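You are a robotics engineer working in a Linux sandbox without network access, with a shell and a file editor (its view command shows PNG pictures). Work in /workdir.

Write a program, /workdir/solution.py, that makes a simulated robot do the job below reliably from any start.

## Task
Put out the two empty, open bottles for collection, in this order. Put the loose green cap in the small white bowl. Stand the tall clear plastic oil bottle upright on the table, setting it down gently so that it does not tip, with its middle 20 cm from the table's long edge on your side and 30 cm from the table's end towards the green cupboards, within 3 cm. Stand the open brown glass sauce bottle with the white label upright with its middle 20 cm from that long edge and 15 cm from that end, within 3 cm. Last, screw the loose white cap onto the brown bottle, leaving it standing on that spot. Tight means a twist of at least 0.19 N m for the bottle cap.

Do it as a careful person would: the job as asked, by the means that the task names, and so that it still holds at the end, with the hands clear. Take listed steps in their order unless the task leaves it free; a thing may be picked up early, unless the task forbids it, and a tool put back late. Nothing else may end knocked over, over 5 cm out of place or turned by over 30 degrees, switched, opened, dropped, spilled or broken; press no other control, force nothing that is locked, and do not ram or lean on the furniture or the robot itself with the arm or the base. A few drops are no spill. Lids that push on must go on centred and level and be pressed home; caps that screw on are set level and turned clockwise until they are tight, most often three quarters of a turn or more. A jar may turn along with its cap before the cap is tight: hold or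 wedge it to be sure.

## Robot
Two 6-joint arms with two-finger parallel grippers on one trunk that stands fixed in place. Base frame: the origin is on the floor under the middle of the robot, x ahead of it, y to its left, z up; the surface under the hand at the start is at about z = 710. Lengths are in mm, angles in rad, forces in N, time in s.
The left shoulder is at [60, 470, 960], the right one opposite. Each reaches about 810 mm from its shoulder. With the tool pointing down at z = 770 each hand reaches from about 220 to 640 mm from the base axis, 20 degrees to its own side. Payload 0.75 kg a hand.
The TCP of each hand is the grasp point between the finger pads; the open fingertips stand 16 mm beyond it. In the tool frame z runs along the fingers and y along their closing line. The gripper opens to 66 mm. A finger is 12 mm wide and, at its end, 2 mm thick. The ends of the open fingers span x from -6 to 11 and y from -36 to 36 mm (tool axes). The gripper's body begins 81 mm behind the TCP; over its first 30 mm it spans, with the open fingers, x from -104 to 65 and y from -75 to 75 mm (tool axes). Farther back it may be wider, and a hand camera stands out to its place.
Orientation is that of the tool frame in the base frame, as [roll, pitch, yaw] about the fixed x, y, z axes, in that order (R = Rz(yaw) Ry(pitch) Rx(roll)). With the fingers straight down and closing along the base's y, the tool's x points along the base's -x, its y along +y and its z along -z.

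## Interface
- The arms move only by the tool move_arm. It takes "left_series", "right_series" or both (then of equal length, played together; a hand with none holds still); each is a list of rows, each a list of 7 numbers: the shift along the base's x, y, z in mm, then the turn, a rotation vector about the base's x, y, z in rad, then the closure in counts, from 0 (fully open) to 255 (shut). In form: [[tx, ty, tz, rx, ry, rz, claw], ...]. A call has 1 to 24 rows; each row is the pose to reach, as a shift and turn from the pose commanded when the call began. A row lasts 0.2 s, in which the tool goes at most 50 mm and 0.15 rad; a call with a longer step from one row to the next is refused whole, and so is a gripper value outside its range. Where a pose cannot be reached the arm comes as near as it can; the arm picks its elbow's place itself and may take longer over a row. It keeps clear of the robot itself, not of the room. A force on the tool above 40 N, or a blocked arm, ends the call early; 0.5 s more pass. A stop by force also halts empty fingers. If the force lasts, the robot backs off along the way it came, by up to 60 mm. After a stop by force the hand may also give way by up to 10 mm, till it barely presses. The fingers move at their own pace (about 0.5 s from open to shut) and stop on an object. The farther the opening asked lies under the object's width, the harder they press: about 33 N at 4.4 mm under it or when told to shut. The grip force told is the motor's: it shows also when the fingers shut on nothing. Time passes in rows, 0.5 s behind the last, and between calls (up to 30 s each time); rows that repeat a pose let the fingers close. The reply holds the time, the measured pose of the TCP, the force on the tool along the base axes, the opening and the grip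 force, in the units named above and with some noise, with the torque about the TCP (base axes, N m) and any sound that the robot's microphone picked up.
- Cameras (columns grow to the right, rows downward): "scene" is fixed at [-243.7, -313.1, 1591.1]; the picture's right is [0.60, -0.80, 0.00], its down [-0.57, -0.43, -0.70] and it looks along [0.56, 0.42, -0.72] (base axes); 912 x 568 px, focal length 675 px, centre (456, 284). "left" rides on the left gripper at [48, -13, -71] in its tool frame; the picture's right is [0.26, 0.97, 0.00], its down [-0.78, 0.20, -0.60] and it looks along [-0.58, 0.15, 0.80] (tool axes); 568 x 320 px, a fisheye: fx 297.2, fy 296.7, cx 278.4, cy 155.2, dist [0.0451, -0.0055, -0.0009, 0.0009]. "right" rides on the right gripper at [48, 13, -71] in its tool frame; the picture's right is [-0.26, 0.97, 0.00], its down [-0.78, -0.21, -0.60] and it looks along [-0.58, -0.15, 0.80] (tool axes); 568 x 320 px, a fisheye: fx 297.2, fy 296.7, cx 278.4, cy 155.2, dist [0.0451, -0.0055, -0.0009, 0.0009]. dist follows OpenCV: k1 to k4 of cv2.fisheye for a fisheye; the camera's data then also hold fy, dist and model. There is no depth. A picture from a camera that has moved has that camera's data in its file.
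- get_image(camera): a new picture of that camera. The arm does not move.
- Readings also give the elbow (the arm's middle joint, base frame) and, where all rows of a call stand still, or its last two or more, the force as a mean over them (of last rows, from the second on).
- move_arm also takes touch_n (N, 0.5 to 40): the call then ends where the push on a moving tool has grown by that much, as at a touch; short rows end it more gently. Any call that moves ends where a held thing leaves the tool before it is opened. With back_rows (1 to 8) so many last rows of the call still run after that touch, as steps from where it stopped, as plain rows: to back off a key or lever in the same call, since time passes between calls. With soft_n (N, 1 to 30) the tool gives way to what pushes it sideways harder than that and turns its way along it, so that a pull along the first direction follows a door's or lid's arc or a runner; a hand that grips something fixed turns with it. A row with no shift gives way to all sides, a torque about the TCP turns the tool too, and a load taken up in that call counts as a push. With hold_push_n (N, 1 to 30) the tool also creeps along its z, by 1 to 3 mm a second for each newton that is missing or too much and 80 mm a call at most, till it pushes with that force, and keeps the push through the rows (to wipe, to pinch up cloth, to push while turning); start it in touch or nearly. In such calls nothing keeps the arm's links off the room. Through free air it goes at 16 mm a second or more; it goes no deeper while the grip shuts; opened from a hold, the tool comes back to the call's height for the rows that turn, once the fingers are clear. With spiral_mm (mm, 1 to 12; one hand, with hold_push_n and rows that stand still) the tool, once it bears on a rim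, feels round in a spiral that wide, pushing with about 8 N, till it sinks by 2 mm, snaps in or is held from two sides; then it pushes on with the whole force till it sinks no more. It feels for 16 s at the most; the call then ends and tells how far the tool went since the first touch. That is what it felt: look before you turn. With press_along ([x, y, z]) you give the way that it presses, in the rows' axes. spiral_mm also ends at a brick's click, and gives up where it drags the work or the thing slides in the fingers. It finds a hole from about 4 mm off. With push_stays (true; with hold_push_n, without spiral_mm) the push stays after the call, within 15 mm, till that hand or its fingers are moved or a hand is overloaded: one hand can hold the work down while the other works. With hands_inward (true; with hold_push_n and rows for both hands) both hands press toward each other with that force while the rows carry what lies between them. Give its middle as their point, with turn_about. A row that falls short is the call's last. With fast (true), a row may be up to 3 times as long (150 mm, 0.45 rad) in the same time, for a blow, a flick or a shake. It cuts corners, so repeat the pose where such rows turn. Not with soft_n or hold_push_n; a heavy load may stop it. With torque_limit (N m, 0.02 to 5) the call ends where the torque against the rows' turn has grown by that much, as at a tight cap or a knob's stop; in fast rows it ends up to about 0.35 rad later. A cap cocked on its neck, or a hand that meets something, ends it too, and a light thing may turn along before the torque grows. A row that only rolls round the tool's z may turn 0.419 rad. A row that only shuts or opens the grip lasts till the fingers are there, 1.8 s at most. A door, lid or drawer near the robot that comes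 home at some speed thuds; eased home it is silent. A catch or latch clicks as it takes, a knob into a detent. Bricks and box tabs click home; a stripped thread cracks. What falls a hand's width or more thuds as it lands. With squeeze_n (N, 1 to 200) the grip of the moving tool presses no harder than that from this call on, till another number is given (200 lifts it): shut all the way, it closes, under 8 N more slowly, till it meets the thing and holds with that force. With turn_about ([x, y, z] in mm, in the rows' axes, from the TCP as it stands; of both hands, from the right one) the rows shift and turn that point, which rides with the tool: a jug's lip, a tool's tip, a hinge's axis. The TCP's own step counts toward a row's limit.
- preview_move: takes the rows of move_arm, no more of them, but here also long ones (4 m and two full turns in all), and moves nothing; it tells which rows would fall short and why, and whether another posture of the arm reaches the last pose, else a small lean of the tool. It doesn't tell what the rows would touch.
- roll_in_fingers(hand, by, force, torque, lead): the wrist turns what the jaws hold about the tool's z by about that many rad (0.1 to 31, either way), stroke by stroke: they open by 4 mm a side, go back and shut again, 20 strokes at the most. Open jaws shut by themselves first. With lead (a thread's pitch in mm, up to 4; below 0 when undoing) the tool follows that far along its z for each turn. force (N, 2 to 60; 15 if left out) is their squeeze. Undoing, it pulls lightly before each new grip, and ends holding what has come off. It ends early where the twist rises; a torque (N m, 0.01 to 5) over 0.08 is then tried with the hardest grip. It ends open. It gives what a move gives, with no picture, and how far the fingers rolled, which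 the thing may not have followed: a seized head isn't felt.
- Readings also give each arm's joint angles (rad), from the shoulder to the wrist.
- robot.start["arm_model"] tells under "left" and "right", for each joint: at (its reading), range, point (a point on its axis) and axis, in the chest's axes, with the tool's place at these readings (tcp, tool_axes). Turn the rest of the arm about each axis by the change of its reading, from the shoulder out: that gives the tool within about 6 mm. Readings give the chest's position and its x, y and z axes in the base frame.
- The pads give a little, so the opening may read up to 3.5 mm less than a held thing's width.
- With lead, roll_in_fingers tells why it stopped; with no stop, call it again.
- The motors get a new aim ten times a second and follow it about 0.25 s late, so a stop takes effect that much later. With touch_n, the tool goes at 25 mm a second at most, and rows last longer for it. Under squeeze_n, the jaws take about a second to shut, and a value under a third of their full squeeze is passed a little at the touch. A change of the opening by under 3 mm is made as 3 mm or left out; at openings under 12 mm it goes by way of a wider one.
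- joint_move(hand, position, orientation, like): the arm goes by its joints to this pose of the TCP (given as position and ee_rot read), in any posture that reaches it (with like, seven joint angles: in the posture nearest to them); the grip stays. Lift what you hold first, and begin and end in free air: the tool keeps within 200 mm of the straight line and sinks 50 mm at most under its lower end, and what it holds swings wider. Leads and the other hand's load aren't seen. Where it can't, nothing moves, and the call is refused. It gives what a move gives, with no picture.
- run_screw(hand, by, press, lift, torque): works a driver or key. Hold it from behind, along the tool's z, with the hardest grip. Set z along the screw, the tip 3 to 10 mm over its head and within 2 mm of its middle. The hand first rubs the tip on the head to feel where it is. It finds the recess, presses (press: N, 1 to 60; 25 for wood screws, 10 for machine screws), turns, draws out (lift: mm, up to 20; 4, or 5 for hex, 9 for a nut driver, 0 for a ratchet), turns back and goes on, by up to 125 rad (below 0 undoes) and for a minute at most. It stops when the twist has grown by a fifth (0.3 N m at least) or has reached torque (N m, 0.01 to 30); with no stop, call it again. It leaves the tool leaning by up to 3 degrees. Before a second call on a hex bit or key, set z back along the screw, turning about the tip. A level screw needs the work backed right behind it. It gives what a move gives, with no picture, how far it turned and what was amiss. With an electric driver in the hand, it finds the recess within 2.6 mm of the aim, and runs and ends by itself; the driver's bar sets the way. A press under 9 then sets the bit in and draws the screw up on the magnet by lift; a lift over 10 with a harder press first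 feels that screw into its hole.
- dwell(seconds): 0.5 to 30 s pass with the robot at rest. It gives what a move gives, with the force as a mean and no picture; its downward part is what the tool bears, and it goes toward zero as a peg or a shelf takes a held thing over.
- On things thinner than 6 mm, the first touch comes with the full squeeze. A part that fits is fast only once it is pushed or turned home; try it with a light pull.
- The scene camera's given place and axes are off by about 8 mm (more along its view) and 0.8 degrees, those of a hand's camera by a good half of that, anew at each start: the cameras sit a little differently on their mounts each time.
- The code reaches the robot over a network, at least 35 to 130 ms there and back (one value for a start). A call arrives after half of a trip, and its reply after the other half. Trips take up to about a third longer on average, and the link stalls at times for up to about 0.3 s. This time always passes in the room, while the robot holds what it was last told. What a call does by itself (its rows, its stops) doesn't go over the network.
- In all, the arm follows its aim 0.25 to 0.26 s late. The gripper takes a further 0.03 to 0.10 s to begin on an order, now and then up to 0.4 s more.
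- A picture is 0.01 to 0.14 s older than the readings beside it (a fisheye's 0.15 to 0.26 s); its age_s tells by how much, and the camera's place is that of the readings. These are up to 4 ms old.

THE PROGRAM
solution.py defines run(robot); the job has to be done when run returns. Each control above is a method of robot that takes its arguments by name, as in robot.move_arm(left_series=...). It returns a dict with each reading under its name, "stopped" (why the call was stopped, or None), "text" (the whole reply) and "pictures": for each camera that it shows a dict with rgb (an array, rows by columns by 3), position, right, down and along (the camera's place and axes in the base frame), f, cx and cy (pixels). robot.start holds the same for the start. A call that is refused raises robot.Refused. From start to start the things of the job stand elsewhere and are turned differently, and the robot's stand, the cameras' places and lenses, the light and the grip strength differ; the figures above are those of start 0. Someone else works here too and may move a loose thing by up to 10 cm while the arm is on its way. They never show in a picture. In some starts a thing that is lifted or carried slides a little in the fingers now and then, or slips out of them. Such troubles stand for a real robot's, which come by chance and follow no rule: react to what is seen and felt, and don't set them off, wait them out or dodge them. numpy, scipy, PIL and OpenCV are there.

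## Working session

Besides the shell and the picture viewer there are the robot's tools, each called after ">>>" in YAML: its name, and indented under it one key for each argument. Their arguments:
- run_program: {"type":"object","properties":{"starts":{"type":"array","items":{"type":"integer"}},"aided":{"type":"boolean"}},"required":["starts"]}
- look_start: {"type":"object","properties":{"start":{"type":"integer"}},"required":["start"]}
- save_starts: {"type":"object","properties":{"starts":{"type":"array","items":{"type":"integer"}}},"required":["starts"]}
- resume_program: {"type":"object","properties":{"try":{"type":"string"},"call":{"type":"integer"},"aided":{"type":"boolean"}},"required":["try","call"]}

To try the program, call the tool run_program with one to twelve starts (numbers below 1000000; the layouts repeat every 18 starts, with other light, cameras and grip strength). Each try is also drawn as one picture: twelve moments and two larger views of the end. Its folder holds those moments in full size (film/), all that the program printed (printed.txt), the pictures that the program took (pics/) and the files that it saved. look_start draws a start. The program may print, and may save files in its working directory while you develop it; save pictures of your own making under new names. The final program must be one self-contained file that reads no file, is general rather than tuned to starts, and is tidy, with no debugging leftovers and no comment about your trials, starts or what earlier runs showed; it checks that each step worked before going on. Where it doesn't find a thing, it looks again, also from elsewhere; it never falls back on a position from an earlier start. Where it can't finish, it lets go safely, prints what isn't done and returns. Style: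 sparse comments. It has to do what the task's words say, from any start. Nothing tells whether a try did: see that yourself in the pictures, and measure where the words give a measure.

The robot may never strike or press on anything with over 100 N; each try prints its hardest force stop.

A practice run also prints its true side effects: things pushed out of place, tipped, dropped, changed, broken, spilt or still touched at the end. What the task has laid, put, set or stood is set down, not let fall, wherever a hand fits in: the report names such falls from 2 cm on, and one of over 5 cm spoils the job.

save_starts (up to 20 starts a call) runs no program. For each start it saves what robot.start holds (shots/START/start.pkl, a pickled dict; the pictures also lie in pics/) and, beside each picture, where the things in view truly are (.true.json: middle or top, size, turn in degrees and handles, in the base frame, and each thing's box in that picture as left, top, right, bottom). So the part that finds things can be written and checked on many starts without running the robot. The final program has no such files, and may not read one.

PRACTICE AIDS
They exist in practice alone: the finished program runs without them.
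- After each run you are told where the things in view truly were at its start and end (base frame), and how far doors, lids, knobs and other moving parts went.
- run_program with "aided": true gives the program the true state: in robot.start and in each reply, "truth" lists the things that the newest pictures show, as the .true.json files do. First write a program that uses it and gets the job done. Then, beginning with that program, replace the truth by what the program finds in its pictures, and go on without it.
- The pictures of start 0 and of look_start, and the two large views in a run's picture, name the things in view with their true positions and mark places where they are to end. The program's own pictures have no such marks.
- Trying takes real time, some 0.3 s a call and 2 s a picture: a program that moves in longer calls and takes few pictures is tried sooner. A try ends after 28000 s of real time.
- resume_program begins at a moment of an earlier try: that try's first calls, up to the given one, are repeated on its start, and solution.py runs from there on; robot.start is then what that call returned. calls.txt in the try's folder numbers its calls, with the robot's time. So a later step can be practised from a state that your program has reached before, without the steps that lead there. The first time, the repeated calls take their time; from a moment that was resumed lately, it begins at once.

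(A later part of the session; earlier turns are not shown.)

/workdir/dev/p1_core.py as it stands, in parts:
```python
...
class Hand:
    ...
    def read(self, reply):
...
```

```bash
cd /workdir/dev; cat p3_job.py
```

```text
# ---------------------------------------------------------------- room to move

SAFE_Z = 1055.0
REACH = 585.0
PLATE_X, PLATE_Z = 176.0, 830.0

# The hand as balls (x, y, z, radius) in the tool's axes; a finger's y counts from its pad.
FINGER_BALLS = np.array([[3, 2, 9, 6], [4, 6, -6, 10], [4, 12, -25, 15], [4, 19, -50, 22], [4, 20, -75, 24]], float)
BODY_BALLS = np.array([[0, -50, -105, 28], [0, -20, -105, 28], [0, 20, -105, 28], [0, 50, -105, 28], [46, 0, -80, 24],
                       [-45, 0, -115, 30], [-80, 0, -108, 28], [0, 0, -150, 42], [0, 0, -200, 46]], float)


def overhead(hand, p, R):
    """The place high above, drawn in towards the shoulder as far as the reach demands."""
    top = np.r_[p[:2], max(p[2], SAFE_Z)]
    span = top - WRIST * R[:, 2] - hand.shoulder
    excess = np.linalg.norm(span[:2]) - np.sqrt((REACH - 10) ** 2 - span[2] ** 2)
    return top - max(excess, 0) * np.r_[unit(span[:2]), 0]


def gap_between(bodies, obstacles):
    """The least gap between (x, y, bottom, radius) and (x, y, top, radius) cylinders."""
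    apart = np.linalg.norm(bodies[:, None, :2] - obstacles[:, :2], axis=-1) - bodies[:, None, 3] - obstacles[:, 3]
    return np.maximum(apart, bodies[:, None, 2] - obstacles[:, 2]).min(initial=500)


def crowding(gap):
    return np.inf if gap < 2 else (max(35 - gap, 0) / 10) ** 2


def awkwardness(hand, p, R, opening, obstacles):
    """How badly a pose suits the arm: close to something, at the end of its reach, or with a straight wrist."""
    wrist = p - WRIST * R[:, 2]
    span = wrist - hand.shoulder
    reach = np.linalg.norm(span)
    if not 220 < reach < REACH + 10:
        return np.inf
    elbow = hand.shoulder + span / 2 + unit(UP - span * span[2] / reach ** 2) * np.sqrt(305 ** 2 - reach ** 2 / 4)
    fingers = FINGER_BALLS + [0, opening / 2, 0, 0]
    balls = np.vstack([fingers, fingers * [1, -1, 1, 1], BODY_BALLS])
    balls[:, :3] = p + balls[:, :3] @ R.T
    balls = np.vstack([balls, np.c_[np.linspace(wrist, elbow, 7)[1:], np.full(6, 48)]])
    balls[:, 2] -= balls[:, 3]
    plate = np.maximum(balls[:, 0] - balls[:, 3] - PLATE_X, balls[:, 2] - PLATE_Z).min()
    bend = np.arccos(np.clip(unit(wrist - elbow) @ R[:, 2], -1, 1))
    return (crowding(min(gap_between(balls, obstacles), plate)) + (max(reach - REACH + 20, 0) / 15) ** 2
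            + 12 * max(0.35 - bend, 0))


class Hold(namedtuple("Hold", "looks height point width opening leans slant gaps")):
    """How a thing is taken: the height on its axis that comes to a point of the tool, and the way in."""

    def tcp(self, foot, R):
        return foot + self.height * UP - R @ self.point

    def way_out(self, R):
        slant = min(self.slant, np.pi / 2 - np.arcsin(-R[2, 0]))
        return R @ [np.sin(slant), 0, -np.cos(slant)]


TOP_LEANS = (0, -0.25, 0.25, -0.45, 0.45, -0.7, 0.7)
SIDE_LEANS = (0.6, 0.75, 0.45, 0.9, 1.05, 1.2, 1.35)
HOLDS = {
    GREEN_CAP: Hold(GREEN_CAP, 12, (3, 0, 9), 36, 62, TOP_LEANS, 0.3, (130, 50, 0)),
    WHITE_CAP: Hold(NEAR_CAP, 15, (0.5, 0, 9), 31, 58, TOP_LEANS, 0.3, (130, 50, 0)),
    OIL: Hold(OIL_RING, 262, (3, 0, 1), 30, 66, SIDE_LEANS, 0.75, (150, 95, 50, 20, 0)),
    SAUCE: Hold(SAUCE, 175, (3, 0, 0), 27, 66, SIDE_LEANS, 0.75, (150, 95, 50, 20, 0)),
    CAPPED: Hold(SEATED_CAP, CAP_SEAT + 15, (0.5, 0, 9), 31, 58, TOP_LEANS, 0, (60, 30, 0)),
}


# ---------------------------------------------------------------- the job

SPOTS = {OIL: (200, 300), SAUCE: (200, 150), CAPPED: (200, 150)}
LIFT, OVER_BOWL, BOWL_FLOOR = 20.0, 54.0, 7.0
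TIGHT, WRIST_FRICTION = 0.22, 0.1
UNWOUND, WOUND = -2.75, 2.95

# Places of the hand (x, y, heading, lean, roll) from which its camera overlooks the table.
OUTLOOKS = {
    "left": [(300, 80, -0.2, 0, 0), (330, 130, 0, -0.45, 0), (420, 200, 0, -0.35, -0.6), (380, 330, 0, -0.35, 0),
             (330, 270, -0.5, 0, 0), (350, 160, -0.3, 0.5, 0), (330, 40, -0.2, 0.55, 0), (300, 200, 0, -0.2, 1.2),
             (260, 340, 0, -0.25, 0)],
    "right": [(300, -80, 0.2, 0, 0), (330, -110, 0, -0.45, 0), (410, -180, 0, -0.33, -0.6), (370, -230, 0, -0.4, 0),
              (330, -270, 0.4, 0.1, 0), (320, -280, 0.2, 0.45, 0), (350, -140, 0.2, 0.5, 0), (300, -200, 0, -0.2, -1.2),
              (280, -130, -0.3, 0.1, 0)],
}


def unhindered(stopped):
    if stopped:
        raise Trouble(f"a move was cut short ({stopped})")


def on_table(place, height=0.0):
    return np.r_[place[:2], TABLE_Z + height]


def apart(a, b):
    return np.linalg.norm(a[:2] - b[:2])


class Job:
    def __init__(self, robot):
        self.robot = robot
        self.hands = [Hand(robot, "left"), Hand(robot, "right")]
        self.active = self.hands[1]
        self.feet, self.spots, self.overview, self.corner = {}, {}, [], None
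        self.held = self.hold = self.grasp = self.origin = self.exit = None
        self.tried, self.sunk, self.turned, self.tight = [], 0.0, 0.0, False

    # ---- getting about

    def obstacles(self, *but):
        return np.reshape([(*foot[:2], TABLE_Z + top, radius) for shape, foot in self.feet.items() if shape not in but
                           for radius, top in shape.bulk], (-1, 4))

    def rise(self, hand):
        way, self.exit = self.exit, None
        if way is not None:
            hand.move(hand.p + way, speed=80)
        if hand.p[2] < SAFE_Z - 25:
            unhindered(hand.move(overhead(hand, hand.p, hand.R)))

    def park(self, hand):
        self.rise(hand)
        unhindered(hand.swing(np.array([260, hand.outward * 400, 1080]), tool_axes()))

    def travel(self, hand, p, R):
        """Go there over the top of everything, with the other hand out of the way."""
        if self.active is not hand:
            self.park(self.active)
        self.active = hand
        self.rise(hand)
        low = p[2] < SAFE_Z - 25
        unhindered(hand.swing(overhead(hand, p, R) if low else p, R))
        if low:
            unhindered(hand.move(p, R))

    # ---- knowing where things are

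    def cap_in_bowl(self):
        return GREEN_CAP in self.feet and BOWL in self.feet and apart(self.feet[GREEN_CAP], self.feet[BOWL]) < 28

    def outlook(self, hand, x, y, heading, lean, roll):
        self.travel(hand, np.array([x, y, SAFE_Z - 10]), tool_axes(heading, lean, roll))
        return hand.look()

    def survey(self, offset):
        return [self.outlook(hand, x - offset, y + offset * hand.outward, *rest)
                for hand in self.hands for x, y, *rest in OUTLOOKS[hand.side]]

    def get_bearings(self):
        """Calibrate the arms, and find the table's corner and everything on the table."""
        for hand in self.hands:
            hand.anchor()
        views = []
        for offset in (0, 25, 50):
            views += self.survey(offset)
            misfit = calibrate(self.hands, views)
            for hand in self.hands:
                hand.read(self.robot.dwell(seconds=0.5))
                learn_wood([view for view in views if view.hand is hand])
            for view in views:
                view.maps = view.clear = None
            self.corner = find_corner(views)
            if misfit < 1.2 and self.corner and not self.find_all(views[-len(OUTLOOKS["left"] + OUTLOOKS["right"]):]):
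                self.overview = list(zip(views, OUTLOOKS["left"] + OUTLOOKS["right"]))
                for view in views:
                    view.maps = None
                self.spots = {shape: self.corner[0] + spot @ self.corner[1] for shape, spot in SPOTS.items()}
                return
        raise Trouble("the table's corner and the things on it were not all found")

    def find_all(self, views):
        """Search the whole table. Returns the things that were not found."""
        def find(shape):
            return locate(shape, views, self.corner[0], self.corner[0] + [560, 800], 4, TABLE_Z)

        found = {shape: find(shape) for shape in (MORTAR, GREEN_CAP, BOWL, OIL, SAUCE, WHITE_CAP)}
        if found[OIL] is None:
            found[OIL] = find(OIL_RING)
        if (found[SAUCE] is None) + (found[WHITE_CAP] is None) + (CAPPED in self.feet) >= 2:
            del found[SAUCE], found[WHITE_CAP]
            found[CAPPED] = find(CAPPED)
        if found[GREEN_CAP] is None and self.cap_in_bowl():
            found[GREEN_CAP] = found[BOWL]
        if found[MORTAR] is None:
            found[MORTAR] = self.feet.get(MORTAR)
        self.feet = {shape: on_table(foot) for shape, foot in found.items() if foot is not None}
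        return [shape for shape in found if shape not in self.feet and shape is not MORTAR]

    def search(self):
        for offset in (0, 30, 60):
            missing = self.find_all(self.survey(offset))
            if not missing:
                return
        raise Trouble(f"the {missing[0].name} was not found standing on the table")

    def in_place(self, wanted):
        """Check from the best outlooks that the wanted things, and others in view, are still where they were."""
        chosen = set()
        for shape in wanted:
            ring = np.vstack([around(radius, height) for radius in (20, 90) for height in (0, shape.bulk[-1, 1])])
            shown = [view.shows(view.project(self.feet[shape] + ring)).mean() + 0.1 * (view.hand is self.active)
                     for view, _ in self.overview]
            chosen.update(np.argsort(shown)[-3:])
        order = sorted(chosen, key=lambda k: (self.overview[k][0].hand is not self.active, k))
        views = [self.outlook(self.overview[k][0].hand, *self.overview[k][1]) for k in order]
        for shape, foot in self.feet.items():
            _, votes, seen = best_place(shape, views, foot[:2] - 15, foot[:2] + 15, 3)
            hidden = shape is MORTAR or shape is GREEN_CAP and self.cap_in_bowl()
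            if not seen and not hidden and (shape in wanted or votes < -0.5):
                return False
        return True

    def spot(self, shape, view, foot):
        """The foot of a thing that a close picture shows near its expected place, or None."""
        trials = [(*best_place(shape, [view], foot[:2] - 24, foot[:2] + 24, 3, z), z) for z in foot[2] + np.arange(-9, 10, 3)]
        place, votes, seen, z = max(trials, key=lambda trial: trial[1] - 0.01 * abs(trial[3] - foot[2]))
        found, _, agree = fit_edges(shape, seen, np.r_[place, z])
        if agree < 0.85:
            # A pale background or a held thing can mislead the colours, so the edges alone get a chance too.
            for step in np.vstack([np.zeros(3), around(7, 0, 0, 300, 6)]):
                other, _, share = fit_edges(shape, [view], foot + step)
                if share > max(agree + 0.05, 0.75):
                    found, agree = other, share
        return found if agree > 0.45 else None

    # ---- choosing how to hold things

    def stance(self, hand, shape, foot, lean, depth, *but):
        """The cost and the tool's axes of the best way to hold a thing there, and to come and go from that depth."""
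        hold, obstacles = HOLDS[shape], self.obstacles(shape, *but)
        azimuth = np.arctan2(*(foot - hand.shoulder)[1::-1])
        options = []
        for offset in np.arange(-2.6, 2.7, 0.2) if hold.height < 50 else np.arange(-0.8, 0.9, 0.2):
            R = tool_axes(azimuth + offset, lean)
            way = hold.tcp(foot, R) + np.linspace(0, depth, 5)[:, None] * hold.way_out(R)
            way = np.vstack([way, np.linspace(way[-1], overhead(hand, way[-1], R), 6)[1:]])
            cost = max(awkwardness(hand, p, R, hold.opening, obstacles) for p in way) + abs(offset)
            cost += sum(1.5 for side, p, old in self.tried
                        if side == hand.side and apart(p, foot) < 20 and np.linalg.norm(rotvec(R @ old.T)) < 0.12)
            options.append((cost, R, way))
        for cost, R, way in sorted(options, key=lambda option: option[0])[:6]:
            if cost < np.inf and all(hand.posture(p, R) is not None for p in way[[0, 4, -1]]):
                return cost, R
        return np.inf, None

    def plan(self, shape, goal, *but):
        """The hand, and the tool's axes for taking the thing and for putting it at the goal."""
        hold, plans = HOLDS[shape], []
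        for hand, (rank, lean) in itertools.product(self.hands, enumerate(hold.leans)):
            cost, take = self.stance(hand, shape, self.feet[shape], lean, hold.gaps[0])
            if cost < np.inf:
                more, put = self.stance(hand, shape, goal, lean, hold.gaps[1], *but)
                plans.append((cost + more + 0.4 * rank + 0.3 * (hand is not self.active), hand, take, put))
        cost, *plan = min(plans, key=lambda plan: plan[0], default=[np.inf])
        if cost == np.inf:
            raise Trouble(f"there is no room to take the {shape.name} and put it down")
        return plan

    def route(self, hand, goal, height, put, *but):
        """Feet and tool axes, in short stages, along the lowest clear way to that height over the goal."""
        start, obstacles, routes = self.foot_in(hand), self.obstacles(self.held, *but), []
        spin, aside = rotvec(put @ hand.R.T), np.cross(UP, unit(goal - start))
        for extra, detour in itertools.product((0, 40, 100, 200), (0, -35, 35, -70, 70, -110, 110, -160, 160)):
            t = np.linspace(0, 1, int((apart(goal, start) + abs(detour)) / 40 + np.linalg.norm(spin) / 1.5) + 3)
            places = [start + (goal - start) * k + aside * detour * np.sin(np.pi * k) for k in t]
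            feet = [on_table(place, extra + (height if apart(place, goal) < 110 else LIFT)) for place in places]
            poses = [(foot, turn(spin * k) @ hand.R) for foot, k in zip(feet, t)]
            load = np.c_[feet, np.full(len(t), self.held.bulk[0, 0])]
            cost = max(awkwardness(hand, self.tcp_for(foot, R), R, hand.opening, obstacles) for foot, R in poses)
            cost += crowding(gap_between(load[1:-1], obstacles) + 5) + extra / 15 + abs(detour) / 60
            cost += 10 * np.any((load[1:, :2] - self.corner[0]) @ self.corner[1].T < 45)
            routes.append((cost, poses))
        cost, poses = min(routes, key=lambda route: route[0])
        if cost == np.inf:
            raise Trouble(f"there is no clear way for the {self.held.name}")
        return poses

    # ---- handling things

    def seen_foot(self, hand):
        return hand.p + hand.R @ self.grasp - self.hold.height * UP

    def foot_in(self, hand):
        """The held thing's foot, less the error in height that showed while it stood on the table."""
        return self.seen_foot(hand) - self.sunk * UP

    def tcp_for(self, foot, R):
        return foot + (self.sunk + self.hold.height) * UP - R @ self.grasp

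    def hide_held(self, hand, view):
        radius, top = self.held.bulk[0]
        view.hide(self.seen_foot(hand) + np.vstack([around(radius + 2.5, -0.7), around(radius + 2.5, top)]))

    def take(self, hand, shape, R):
        self.hold = HOLDS[shape]
        self.tried.append((hand.side, self.feet[shape], R))
        self.travel(hand, self.hold.tcp(self.feet[shape], R) + self.hold.gaps[0] * self.hold.way_out(R), R)
        hand.grip(self.hold.opening)
        self.close_on(hand, shape, R, self.hold.gaps[1:])

    def close_on(self, hand, shape, R, gaps=()):
        """Close in on a thing, looking again at every stage, and grip it."""
        hold, foot = self.hold, self.feet[shape]
        out = hold.way_out(R)
        for gap in gaps + (0, 0, 0):
            foot = self.spot(hold.looks, hand.look(), foot)
            if foot is None:
                raise Trouble(f"the {shape.name} is not seen where it was")
            foot[2] = np.clip(foot[2], TABLE_Z - 11, TABLE_Z + 11)
            self.feet[shape] = on_table(foot)
            miss = R.T @ (hold.tcp(foot, R) - hand.p)
            if np.all(abs(miss) < [1.5 if shape in (WHITE_CAP, CAPPED) else 2.5, 2, 2.5]):
                break
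            self.exit = (min(hold.gaps[0], 95) - gap) * out
            if gap or np.linalg.norm(miss) > 8:
                unhindered(hand.move(hold.tcp(foot, R) + gap * out, R, speed=100 if gap else 60))
            if not gap:
                hand.settle(hold.tcp(foot, R), R, 1.2)
        self.grasp, self.sunk = hand.R.T @ (foot + hold.height * UP - hand.p), foot[2] - TABLE_Z
        hand.grip(0)
        if abs(hand.opening - hold.width) > 6:
            raise Trouble(f"the fingers did not close on the {shape.name}")
        self.held, self.origin = shape, (self.feet[shape], R, hand.twist())
        self.check_hold(hand)

    def check_hold(self, hand, stopped=None):
        """Feel and see that the thing is still firmly in the fingers, and note how it sits there. Returns the picture."""
        shape, hold = self.held, self.hold
        self.feet[shape] = on_table(self.foot_in(hand))
        if hand.opening < hold.width - 8:
            self.held = None
            raise Trouble(f"the {shape.name} slipped out of the fingers")
        unhindered(stopped)
        view, foot = hand.look(), self.seen_foot(hand)
        fitted, _, agree = max((fit_edges(hold.looks, [view], foot, (6, 6, 6), reach=reach) for reach in (0.6, 2, 5)),
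                               key=lambda fit: fit[2])
        if agree > (0.8 if shape is GREEN_CAP else 0.55):
            foot = fitted
        if hold.looks.likeness(view, foot[None, :2], foot[2])[0][0] < 0.2:
            raise Trouble(f"the {shape.name} has slid in the fingers")
        self.grasp = hand.R.T @ (foot + hold.height * UP - hand.p)
        if hold.tcp(foot, hand.R)[2] < hand.p[2] - 7:
            raise Trouble(f"the {shape.name} is sliding out of the fingers")
        return view

    def carry(self, hand, poses):
        for foot, R in poses:
            view = self.check_hold(hand, hand.move(self.tcp_for(foot, R), R, speed=90))
        return view

    def lower(self, hand, foot):
        """Step down to where the held thing should come to rest, and on until it does. Returns its height over there."""
        target = self.tcp_for(foot, hand.R)
        if hand.p[2] - target[2] > 60:
            unhindered(hand.move(target + 40 * UP, speed=90))
        slow = 0
        while slow < 3 and hand.p[2] > target[2] - 14:
            z = hand.p[2]
            step = np.clip((z - target[2] - 15) / 3, 2.5, 8)
            if hand.shift(np.r_[0.7 * (target - hand.p)[:2], -step], rest=0, slack=0.7):
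                break
            slow = slow + 1 if z - hand.p[2] < 0.7 else 0
            if slow and hand.force[2] > 22:
                break
        return hand.p[2] - target[2]

    def set_down(self, hand, foot):
        for _ in range(3):
            if self.lower(hand, foot) < (6 if self.hold.height > 50 else 10):
                return
            self.check_hold(hand)
        raise Trouble(f"the {self.held.name} does not come down")

    def let_go(self, hand, wide=True):
        """Stop pressing, and open the fingers a little before opening them wide."""
        self.feet[self.held] = on_table(self.foot_in(hand))
        hand.strain(np.zeros(6))
        hand.grip(self.hold.width + 8)
        if wide:
            hand.grip(self.hold.opening)
        self.held, self.exit = None, min(self.hold.gaps[0], 95) * self.hold.way_out(hand.R)

    def step_back(self, hand):
        way, self.exit = self.exit, None
        unhindered(hand.move(hand.p + way, speed=70))
        return hand.look()

    def leave_standing(self, hand):
        shape = self.held
        self.let_go(hand)
        foot = self.spot(self.hold.looks, self.step_back(hand), self.feet[shape])
        if foot is None:
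            raise Trouble(f"the {shape.name} is not seen standing where it was left")
        self.feet[shape] = on_table(foot)

    def recover(self):
        """Set down whatever is held, where it came from if something is in the way, and get clear."""
        hand = self.active
        if self.held:
            hand.strain(np.zeros(6))
            foot, room = self.foot_in(hand), 0 if self.hold.height > 50 else 30
            if gap_between(np.array([[*on_table(foot), self.held.bulk[0, 0]]]), self.obstacles(self.held)) < room:
                place, R, twist = self.origin
                hand.shift(15 * UP)
                hand.twist_to(twist)
                foot = np.r_[place[:2], self.foot_in(hand)[2]]
                hand.move(self.tcp_for(foot, R), R, speed=90)
            if self.lower(hand, on_table(foot)) > 10 and self.hold.height < 50:
                self.lower(hand, on_table(foot))
            self.let_go(hand)
        elif hand.opening < 50:
            hand.grip(56)
        self.rise(hand)

    # ---- the steps

    def cap_into_bowl(self):
        hand, take, put = self.plan(GREEN_CAP, on_table(self.feet[BOWL], BOWL_FLOOR), BOWL)
        self.take(hand, GREEN_CAP, take)
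        view = self.carry(hand, self.route(hand, self.feet[BOWL], OVER_BOWL, put, BOWL))
        for _ in range(3):
            self.hide_held(hand, view)
            bowl = self.spot(BOWL, view, self.feet[BOWL])
            if bowl is None:
                raise Trouble("the white bowl is not seen where it was")
            self.feet[BOWL] = on_table(bowl)
            if apart(bowl, self.feet[GREEN_CAP]) < 6:
                break
            view = self.carry(hand, [(on_table(bowl, OVER_BOWL), put)])
        self.set_down(hand, on_table(self.feet[BOWL], BOWL_FLOOR))
        self.let_go(hand, wide=False)
        cap = self.spot(GREEN_CAP, self.step_back(hand), on_table(self.feet[GREEN_CAP], BOWL_FLOOR))
        if cap is None:
            raise Trouble("the green cap is not seen in the bowl")
        self.feet[GREEN_CAP] = on_table(cap)

    def stand(self, shape, place):
        goal = on_table(place)
        hand, take, put = self.plan(shape, goal)
        self.take(hand, shape, take)
        self.carry(hand, self.route(hand, goal, LIFT, put))
        self.set_down(hand, goal)
        self.leave_standing(hand)

    def stand_on_spot(self, shape):
        """Stand a bottle on its spot, or first clear away what lies there."""
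        for other in (WHITE_CAP, SAUCE):
            room = shape.bulk[0, 0] + other.bulk[0, 0] + 8
            if other is not shape and other in self.feet and apart(self.feet[other], self.spots[shape]) < room:
                return self.move_aside(other)
        return self.stand(shape, self.spots[shape])

    def screwing_hand(self):
        return min(self.hands, key=lambda hand: apart(hand.shoulder, self.spots[SAUCE]))

    def move_aside(self, shape):
        """Put a thing on the nearest place that is free, off the spots and easy to take it from."""
        taken = np.vstack([self.obstacles(shape), [(*spot, TABLE_Z + 200, 50) for spot in self.spots.values()]])
        places = [on_table(self.corner[0] + place @ self.corner[1])
                  for place in itertools.product(range(60, 460, 20), range(60, 400, 20))]
        for place in sorted(places, key=lambda place: apart(place, self.feet[shape])):
            if gap_between(np.array([[*place, shape.bulk[0, 0]]]), taken) > 40 and self.stance(
                    self.screwing_hand(), shape, place, HOLDS[shape].leans[0], HOLDS[shape].gaps[0])[0] < 8:
                return self.stand(shape, place)
        raise Trouble(f"there is no free place for the {shape.name}")

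    def screw_on(self):
        hand = self.screwing_hand()
        if CAPPED in self.feet:
            azimuth = np.arctan2(*(self.feet[CAPPED] - hand.shoulder)[1::-1])
            self.take(hand, CAPPED, tool_axes(azimuth - UNWOUND))
        else:
            cost, take = self.stance(hand, WHITE_CAP, self.feet[WHITE_CAP], 0, HOLDS[WHITE_CAP].gaps[0])
            if cost == np.inf:
                return self.move_aside(WHITE_CAP)
            self.take(hand, WHITE_CAP, take)
            self.seat_cap(hand, take)
        self.tight = self.tighten(hand)
        self.leave_standing(hand)

    def find_neck(self, hand, view):
        """Place the sauce bottle by the part of its neck that shows beyond the held cap."""
        self.hide_held(hand, view)
        neck = self.feet[SAUCE][:2]
        foot = locate(NECK, [view], neck - 15, neck + 15, 1.5, TABLE_Z + self.sunk, (10, 10, 0.3))
        if foot is None:
            raise Trouble("the sauce bottle is not seen where it was")
        self.feet[SAUCE] = on_table(foot)

    def seat_cap(self, hand, R):
        """Bring the held cap over the bottle, unwind the wrist, and let the cap down over the mouth."""
        def over_mouth(height):
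            return on_table(self.feet[SAUCE], BOTTLE_MOUTH + height)

        way = [on_table(self.feet[WHITE_CAP], height) for height in (LIFT, 120, BOTTLE_MOUTH + 35)] + [over_mouth(35)]
        self.find_neck(hand, self.carry(hand, [(foot, R) for foot in way]))
        hand.anchor()
        R = R @ turn([0, 0, UNWOUND - hand.twist()])
        self.check_hold(hand, hand.twist_to(UNWOUND))
        for nudge in np.vstack([np.zeros((2, 3)), around(0.9, 0, 0, 720, 6), around(1.6, 0, 36, 612, 5)]):
            for height in (22, 11):
                hand.settle(self.tcp_for(over_mouth(height), R), R, 2.5, tries=4)
                view = self.check_hold(hand)
                self.find_neck(hand, view)
            axis = fit_edges(NEAR_CAP, [view], self.seen_foot(hand), (3, 3, 3), tips=[hand.R[:, 1]], reach=2)[1]
            if np.linalg.norm(axis[:2]) > 0.1:
                raise Trouble("the white cap has tipped in the fingers")
            if self.lower(hand, on_table(self.feet[SAUCE] + nudge, CAP_SEAT)) < 7:
                del self.feet[WHITE_CAP]
                self.feet[CAPPED] = self.feet.pop(SAUCE)
                self.held, self.hold, self.turned, self.tight = CAPPED, HOLDS[CAPPED], 0.0, False
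                return
            self.check_hold(hand, hand.shift(22 * UP, speed=50))
        raise Trouble("the white cap did not go over the bottle's mouth")

    def regrip(self, hand):
        self.let_go(hand)
        unhindered(hand.twist_to(UNWOUND))
        self.close_on(hand, CAPPED, tool_axes(np.arctan2(-hand.R[0, 1], hand.R[1, 1])))

    def tighten(self, hand):
        """Turn the cap while pressing the bottle onto the table, which keeps it from turning along.

        The cap is tight when it resists with the full torque in two strokes running.
        """
        firm = 0
        for _ in range(16):
            if hand.twist() > WOUND - 0.3 or self.foot_in(hand)[2] < TABLE_Z - 10:
                self.regrip(hand)
            before, loose = hand.twist(), self.turned < 3.3 and not firm
            hand.lean_on(17 if loose else 23)
            step, stroke = (0.2, 1.25) if loose else (0.1, 0.35 if firm else 0.65)
            angles = np.arange(step, min(stroke, WOUND - before), step)
            stopped = hand.play([(hand.aim_p, hand.aim_R @ turn([0, 0, angle])) for angle in angles], torque_limit=TIGHT)
            self.turned += hand.twist() - before
            if hand.opening < self.hold.width - 8:
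                self.check_hold(hand)
            if "torque" in (stopped or "") or hand.resistance() > TIGHT + WRIST_FRICTION:
                firm += 1
            elif not stopped:
                firm = 0
            if firm == 2:
                return True
        return False

    def undone(self):
        """The steps still to do, each with its words, its action and the things it needs."""
        def stands(shape, within=17):
            return shape in self.feet and shape in self.spots and apart(self.feet[shape], self.spots[shape]) < within

        cap = (self.cap_in_bowl(), "put the green cap in the bowl", self.cap_into_bowl, (GREEN_CAP, BOWL))
        oil = (stands(OIL), "stand the oil bottle on its spot", lambda: self.stand_on_spot(OIL), (OIL,))
        words = "stand the sauce bottle on its spot", "screw the white cap tight"
        if CAPPED in self.feet:
            last = [(self.tight, words[1], self.screw_on, (CAPPED,)),
                    (stands(CAPPED, 21), words[0], lambda: self.stand_on_spot(CAPPED), (CAPPED,))]
        else:
            last = [(stands(SAUCE), words[0], lambda: self.stand_on_spot(SAUCE), (SAUCE,)),
                    (False, words[1], self.screw_on, (WHITE_CAP, SAUCE))]
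        return [step for done, *step in [cap, oil, *last] if not done]

    def work(self):
        self.get_bearings()
        for _ in range(16):
            if not self.undone():
                break
            try:
                self.undone()[0][1]()
                if self.in_place(self.undone()[0][2] if self.undone() else (BOWL, OIL, CAPPED)):
                    continue
            except (Trouble, self.robot.Refused) as trouble:
                print(f"Trouble: {trouble}.")
                self.recover()
            self.search()


def run(robot):
    job = Job(robot)
    try:
        job.work()
    except (Trouble, robot.Refused) as trouble:
        print(f"Stopping: {trouble}.")
    try:
        job.recover()
        job.park(job.active)
    except (Trouble, robot.Refused) as trouble:
        print(f"The hand could not be parked: {trouble}.")
    undone = [words for words, *_ in job.undone()]
    print("Not done: " + "; ".join(undone) + "." if undone else "All steps are done.")
```

```bash
cd /workdir/dev; cat p1_core.py p2_see.py p3_job.py > ../solution.py; cp ../solution.py final_v030.py; cd ..; python -m pyflakes solution.py 2>&1 | head; python -c "import ast;ast.parse(open('solution.py').read());print('ok')"; grep -n "truth\|open(\|pickle" solution.py; cat dev/sm.sh; ls runs | tail -8
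```

```text
python3.13: No module named pyflakes
ok
#!/bin/sh
for r in /workdir/runs/$1_start*; do echo "$(basename $r): $(grep -E 'INJECT|EXC|TIGHT|REGRIP|STOPPED.*force|IN_PLACE False|missing \[.+\]|END' $r/notes.txt | sed 's/stopped in row/row/; s/(the readings.*//; s/; the commanded.*//; s/  */ /g; s/Trouble//' | cut -c1-110 | tr '\n' '|')"; done
028_start40
028_start41
029_start38
029_start39
029_start40
029_start41
029_start42
029_start43
```

>>> run_program:
  starts: [44,45,46,47,48,49]

```text
start 44: the program ran to its end; ended at 442 s after 331 calls; force stops 1, the hardest at 40 N; side effects: none; picture: runs/030_start44/film.png
truly, at the start (base frame, mm): lid middle [330.0, 170.0, 719.0], turned -90.0 degrees; small bowl middle [382.0, 396.0, 732.0], turned -82.0 degrees; sunflower oil bottle middle [580.0, 90.0, 846.0], turned -90.0 degrees; arm mounting strip top [340.0, 450.0, 710.0], turned -90.0 degrees; fish sauce bottle middle [489.0, -76.0, 810.0], turned -10.0 degrees; bottle cap middle [340.0, -140.0, 722.0], turned -90.0 degrees
truly, at the end (base frame, mm): lid middle [384.0, 396.0, 726.0], turned -55.0 degrees; small bowl middle [383.0, 396.0, 732.0], turned -83.0 degrees; sunflower oil bottle middle [407.0, 95.0, 846.0], turned -101.0 degrees; arm mounting strip top [340.0, 450.0, 710.0], turned -90.0 degrees; fish sauce bottle middle [402.0, -49.0, 810.0], turned -15.0 degrees; bottle cap middle [402.0, -49.0, 903.0], turned 99.0 degrees; wooden pestle middle [630.0, 379.0, 850.0], turned -69.0 degrees
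truly, parts that move: dial turns from 0 (shut) to 355 (open) degrees: 0 at the start, 0 to 0 on the way, 0 at the end; gas knob turns from 0 (shut) to 100 (open) degrees: 0 at the start, 0 to 0 on the way, 0 at the end; cartridge cover turns from 0 (shut) to 100 (open) degrees: -0 at the start, -0 to -0 on the way, -0 at the end; kitchen scale tare button slides from 0 (shut) to 2 (open) mm: -0 at the start, -0 to -0 on the way, -0 at the end
All steps are done.

start 45: the program ran to its end; ended at 424 s after 302 calls; force stops 0; side effects: none; picture: runs/030_start45/film.png
truly, at the start (base frame, mm): lid middle [244.0, 120.0, 719.0], turned -90.0 degrees; small bowl middle [311.0, 318.0, 732.0], turned -5.0 degrees; sunflower oil bottle middle [494.0, 40.0, 846.0], turned -90.0 degrees; arm mounting strip top [340.0, 400.0, 710.0], turned -90.0 degrees; fish sauce bottle middle [538.0, -163.0, 810.0], turned 38.0 degrees; wooden pestle middle [544.0, 329.0, 851.0], turned -69.0 degrees; wooden mortar middle [524.0, 300.0, 794.0], turned 150.0 degrees; bottle cap middle [340.0, -190.0, 722.0], turned -90.0 degrees; chopping board middle [524.0, 320.0, 729.0], turned -90.0 degrees; non-slip mat middle [521.0, 308.0, 712.0], turned -90.0 degrees
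truly, at the end (base frame, mm): lid middle [314.0, 314.0, 726.0], turned -107.0 degrees; small bowl middle [311.0, 317.0, 732.0], turned 3.0 degrees; sunflower oil bottle middle [406.0, 47.0, 846.0], turned -96.0 degrees; arm mounting strip top [340.0, 400.0, 710.0], turned -90.0 degrees; fish sauce bottle middle [403.0, -104.0, 810.0], turned 42.0 degrees; bottle cap middle [403.0, -104.0, 903.0], turned 100.0 degrees; wooden pestle middle [544.0, 329.0, 851.0], turned -69.0 degrees; wooden mortar middle [524.0, 300.0, 794.0], turned 150.0 degrees
truly, parts that move: dial turns from 0 (shut) to 355 (open) degrees: 0 at the start, 0 to 0 on the way, 0 at the end; kitchen scale tare button slides from 0 (shut) to 2 (open) mm: -0 at the start, -0 to -0 on the way, -0 at the end; gas knob turns from 0 (shut) to 100 (open) degrees: 0 at the start, 0 to 0 on the way, 0 at the end; cartridge cover turns from 0 (shut) to 100 (open) degrees: -0 at the start, -0 to -0 on the way, -0 at the end
All steps are done.

start 46: the program ran to its end; ended at 463 s after 323 calls; force stops 0; side effects: none; picture: runs/030_start46/film.png
truly, at the start (base frame, mm): lid middle [280.0, 70.0, 719.0], turned -90.0 degrees; small bowl middle [323.0, 297.0, 732.0], turned 78.0 degrees; sunflower oil bottle middle [530.0, -10.0, 846.0], turned -90.0 degrees; arm mounting strip top [290.0, 350.0, 710.0], turned -90.0 degrees; fish sauce bottle middle [641.0, -164.0, 810.0], turned -154.0 degrees; bottle cap middle [290.0, -240.0, 722.0], turned -90.0 degrees; wooden pestle middle [580.0, 279.0, 850.0], turned -69.0 degrees; wooden mortar middle [560.0, 250.0, 794.0], turned 150.0 degrees
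truly, at the end (base frame, mm): lid middle [326.0, 295.0, 726.0], turned -57.0 degrees; small bowl middle [325.0, 295.0, 732.0], turned 80.0 degrees; sunflower oil bottle middle [352.0, 6.0, 846.0], turned -77.0 degrees; arm mounting strip top [290.0, 350.0, 710.0], turned -90.0 degrees; fish sauce bottle middle [357.0, -147.0, 810.0], turned -151.0 degrees; bottle cap middle [357.0, -147.0, 903.0], turned 68.0 degrees; wooden pestle middle [580.0, 279.0, 850.0], turned -69.0 degrees; gas knob middle [459.0, 638.0, 761.0], turned to 0.0 degrees (shut 0.0, open 100.0); wooden mortar middle [560.0, 250.0, 794.0], turned 150.0 degrees
truly, parts that move: dial turns from 0 (shut) to 355 (open) degrees: 0 at the start, 0 to 0 on the way, 0 at the end; gas knob turns from 0 (shut) to 100 (open) degrees: 0 at the start, 0 to 0 on the way, 0 at the end; kitchen scale tare button slides from 0 (shut) to 2 (open) mm: -0 at the start, -0 to -0 on the way, -0 at the end; cartridge cover turns from 0 (shut) to 100 (open) degrees: -0 at the start, -0 to -0 on the way, -0 at the end
All steps are done.

start 47: the program ran to its end; ended at 523 s after 342 calls; force stops 0; side effects: none; picture: runs/030_start47/film.png
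truly, at the start (base frame, mm): lid middle [280.0, 70.0, 719.0], turned -90.0 degrees; small bowl middle [294.0, 261.0, 732.0], turned -101.0 degrees; sunflower oil bottle middle [530.0, -10.0, 846.0], turned -90.0 degrees; arm mounting strip top [290.0, 350.0, 710.0], turned -90.0 degrees; fish sauce bottle middle [429.0, -241.0, 810.0], turned 95.0 degrees; bottle cap middle [290.0, -240.0, 722.0], turned -90.0 degrees; wooden pestle middle [580.0, 279.0, 850.0], turned -69.0 degrees; wooden mortar middle [560.0, 250.0, 794.0], turned 150.0 degrees
truly, at the end (base frame, mm): lid middle [295.0, 259.0, 726.0], turned -71.0 degrees; small bowl middle [295.0, 259.0, 732.0], turned -103.0 degrees; sunflower oil bottle middle [356.0, 7.0, 846.0], turned -77.0 degrees; arm mounting strip top [290.0, 350.0, 710.0], turned -90.0 degrees; fish sauce bottle middle [353.0, -145.0, 810.0], turned 44.0 degrees; bottle cap middle [353.0, -145.0, 903.0], turned 45.0 degrees; wooden pestle middle [580.0, 279.0, 850.0], turned -69.0 degrees; gas knob middle [459.0, 638.0, 761.0], turned to 0.0 degrees (shut 0.0, open 100.0); wooden mortar middle [560.0, 250.0, 794.0], turned 150.0 degrees
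truly, parts that move: dial turns from 0 (shut) to 355 (open) degrees: 0 at the start, 0 to 0 on the way, 0 at the end; gas knob turns from 0 (shut) to 100 (open) degrees: 0 at the start, 0 to 0 on the way, 0 at the end
All steps are done.

start 48: the program ran to its end; ended at 559 s after 358 calls; force stops 0; side effects: none; picture: runs/030_start48/film.png
truly, at the start (base frame, mm): lid middle [306.0, 70.0, 719.0], turned -90.0 degrees; small bowl middle [316.0, 264.0, 732.0], turned 31.0 degrees; sunflower oil bottle middle [556.0, -10.0, 846.0], turned -90.0 degrees; arm mounting strip top [390.0, 350.0, 710.0], turned -90.0 degrees; fish sauce bottle middle [543.0, -125.0, 810.0], turned -150.0 degrees; bottle cap middle [390.0, -240.0, 722.0], turned -90.0 degrees; wooden pestle middle [606.0, 279.0, 851.0], turned -69.0 degrees
truly, at the end (base frame, mm): lid middle [319.0, 261.0, 726.0], turned -72.0 degrees; small bowl middle [318.0, 262.0, 732.0], turned 30.0 degrees; sunflower oil bottle middle [448.0, 3.0, 846.0], turned -83.0 degrees; arm mounting strip top [390.0, 350.0, 710.0], turned -90.0 degrees; fish sauce bottle middle [451.0, -152.0, 810.0], turned -162.0 degrees; bottle cap middle [451.0, -152.0, 903.0], turned 69.0 degrees; wooden pestle middle [606.0, 279.0, 851.0], turned -69.0 degrees
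truly, parts that move: gas knob turns from 0 (shut) to 100 (open) degrees: 0 at the start, 0 to 0 on the way, 0 at the end; dial turns from 0 (shut) to 355 (open) degrees: 0 at the start, 0 to 0 on the way, 0 at the end; kitchen scale tare button slides from 0 (shut) to 2 (open) mm: -0 at the start, -0 to -0 on the way, -0 at the end
All steps are done.

start 49: the program ran to its end; ended at 405 s after 294 calls; force stops 0; side effects: none; picture: runs/030_start49/film.png
truly, at the start (base frame, mm): lid middle [330.0, 120.0, 719.0], turned -90.0 degrees; small bowl middle [422.0, 260.0, 732.0], turned -113.0 degrees; sunflower oil bottle middle [580.0, 40.0, 846.0], turned -90.0 degrees; arm mounting strip top [340.0, 400.0, 710.0], turned -90.0 degrees; fish sauce bottle middle [492.0, -89.0, 810.0], turned -62.0 degrees; bottle cap middle [340.0, -190.0, 722.0], turned -90.0 degrees; wooden pestle middle [630.0, 329.0, 850.0], turned -69.0 degrees; wooden mortar middle [610.0, 300.0, 794.0], turned 150.0 degrees
truly, at the end (base frame, mm): lid middle [426.0, 259.0, 726.0], turned -77.0 degrees; small bowl middle [424.0, 260.0, 732.0], turned -111.0 degrees; sunflower oil bottle middle [403.0, 48.0, 846.0], turned -100.0 degrees; arm mounting strip top [340.0, 400.0, 710.0], turned -90.0 degrees; fish sauce bottle middle [401.0, -96.0, 810.0], turned -60.0 degrees; bottle cap middle [401.0, -96.0, 903.0], turned 97.0 degrees; wooden pestle middle [630.0, 329.0, 850.0], turned -69.0 degrees
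truly, parts that move: dial turns from 0 (shut) to 355 (open) degrees: 0 at the start, 0 to 0 on the way, 0 at the end; kitchen scale tare button slides from 0 (shut) to 2 (open) mm: -0 at the start, -0 to -0 on the way, -0 at the end; gas knob turns from 0 (shut) to 100 (open) degrees: 0 at the start, 0 to 0 on the way, 0 at the end
All steps are done.
```

```bash
cd /workdir/runs; ls 030_start44; cat 030_start44/printed.txt; grep -n -i "stop" 030_start44/calls.txt | head; cat ../dev/tw.sh
```

```text
calls.txt
film
film.png
pics
printed.txt
solution.py
All steps are done.
#!/bin/sh
# compact tightening log
for r in "$@"; do echo "== $r"; python - "$r" <<'PY'
import re,sys
out=[]
for l in open(f'/workdir/runs/{sys.argv[1]}/notes.txt'):
    if m:=re.search(r'lean (\d+) res (\S+) .*F \[(.*?)\]',l): out.append('\n  L%s r%s Fz%s'%(m[1],m[2],m[3].split()[2]))
    elif m:=re.search(r'twist res (\S+) \[(.*?)\].*q6 (\S+)',l): out.append('-> r%s z%s q%s'%(m[1],m[2].split()[2],m[3]))
    elif m:=re.search(r'^\s*\S+\s+true \[(.*?)\] yaw (\S+) tilt (\S+) true \[(.*?)\] yaw (\S+) tilt (\S+)',l): out.append('cap-bottle %d bottle %s tilt %s at %s'%((float(m[2])-float(m[5]))%360,m[5],m[6],' '.join(m[4].split()[:2])))
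    elif 'STOPPED' in l and out: out.append('STOP' if 'torque' in l else 'FORCE')
    elif 'REGRIP' in l or 'TIGHT' in l: out.append('\n  '+l.strip())
print(' '.join(out[-42:]))
PY
done
```

View /workdir/runs/030_start44/film.png

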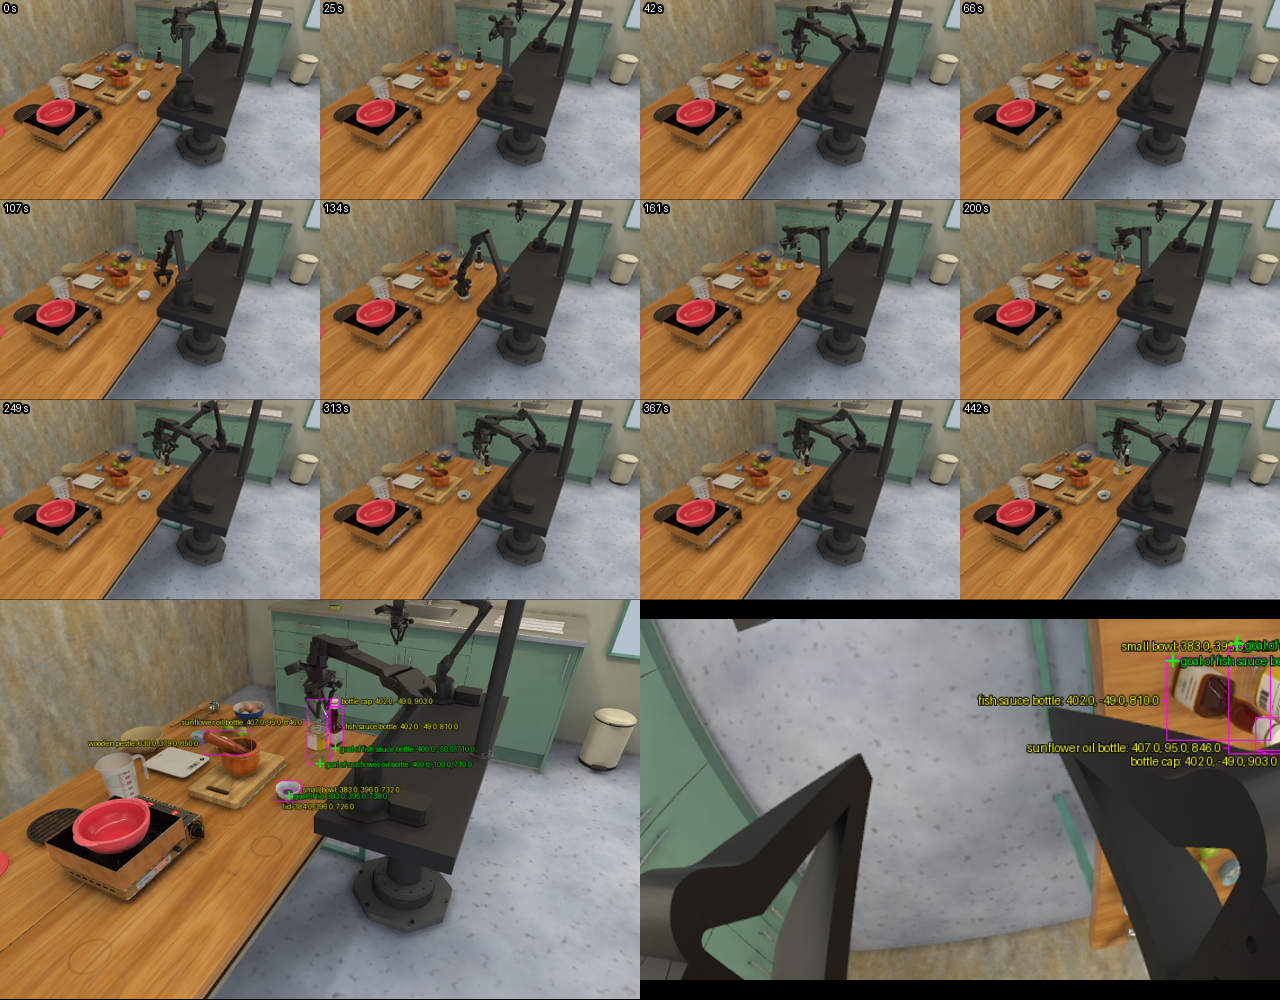

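```bash
cd /workdir/runs; tail -5 030_start44/calls.txt | cut -c1-250; ls 030_start44/pics | tail -6; for f in $(ls 030_start44/pics/*left.json | tail -1) $(ls 030_start44/pics/*right.json | tail -1); do echo $f; cut -c1-400 $f | head -20; done; awk 'NR>270' 030_start44/calls.txt | cut -c1-120 | head -70
```

```text
327 436.2 s move_arm
328 436.2 s get_image
329 440.0 s move_arm
330 440.1 s get_image
331 442.1 s move_arm
366_left.json
366_left.png
368_left.json
368_left.png
370_left.json
370_left.png
030_start44/pics/370_left.json
{"position": [226.0, 333.4, 1128.8], "right": [-0.2408, 0.9677, 0.0747], "down": [0.9203, 0.2032, 0.3345], "along": [0.3085, 0.1493, -0.9394], "f": 297.2, "cx": 278.4, "cy": 155.2, "fy": 296.7, "dist": [0.0451, -0.0055, -0.0009, 0.0009], "model": "fisheye", "age_s": 0.194}
030_start44/pics/358_right.json
{"position": [279.3, -234.8, 1128.6], "right": [-0.7246, 0.6518, 0.2237], "down": [0.6679, 0.5839, 0.4616], "along": [0.1702, 0.4839, -0.8584], "f": 297.2, "cx": 278.4, "cy": 155.2, "fy": 296.7, "dist": [0.0451, -0.0055, -0.0009, 0.0009], "model": "fisheye", "age_s": 0.173}
271 344.3 s move_arm
272 345.1 s move_arm
273 345.9 s move_arm
274 346.6 s move_arm
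275 348.2 s move_arm
276 349.7 s move_arm
277 351.3 s move_arm
278 353.0 s move_arm
279 354.6 s move_arm
280 356.4 s move_arm
281 357.9 s move_arm
282 359.5 s move_arm
283 361.0 s move_arm
284 362.6 s move_arm
285 364.4 s move_arm
286 365.9 s move_arm
287 367.5 s move_arm
288 369.1 s move_arm
289 370.6 s move_arm
290 372.3 s move_arm
291 373.9 s move_arm
292 375.6 s move_arm
293 377.2 s move_arm
294 378.8 s move_arm
295 380.3 s move_arm
296 381.9 s move_arm
297 383.4 s move_arm
298 385.2 s move_arm
299 386.8 s move_arm
300 388.3 s move_arm
301 389.6 s move_arm
302 391.1 s move_arm
303 392.7 s move_arm
304 394.3 s move_arm
305 396.5 s move_arm
306 398.1 s move_arm
307 399.6 s move_arm
308 401.2 s move_arm
309 402.6 s move_arm
310 404.1 s move_arm
311 405.3 s move_arm
312 406.8 s move_arm
313 409.0 s move_arm
314 409.0 s get_image
315 410.8 s move_arm
316 415.2 s move_arm
317 415.2 s get_image
318 419.8 s move_arm
319 419.8 s get_image
320 424.0 s move_arm
321 427.6 s move_arm
322 427.6 s get_image
323 429.8 s move_arm
324 429.8 s get_image
325 432.4 s move_arm
326 432.4 s get_image
327 436.2 s move_arm
328 436.2 s get_image
329 440.0 s move_arm
330 440.1 s get_image
331 442.1 s move_arm
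```

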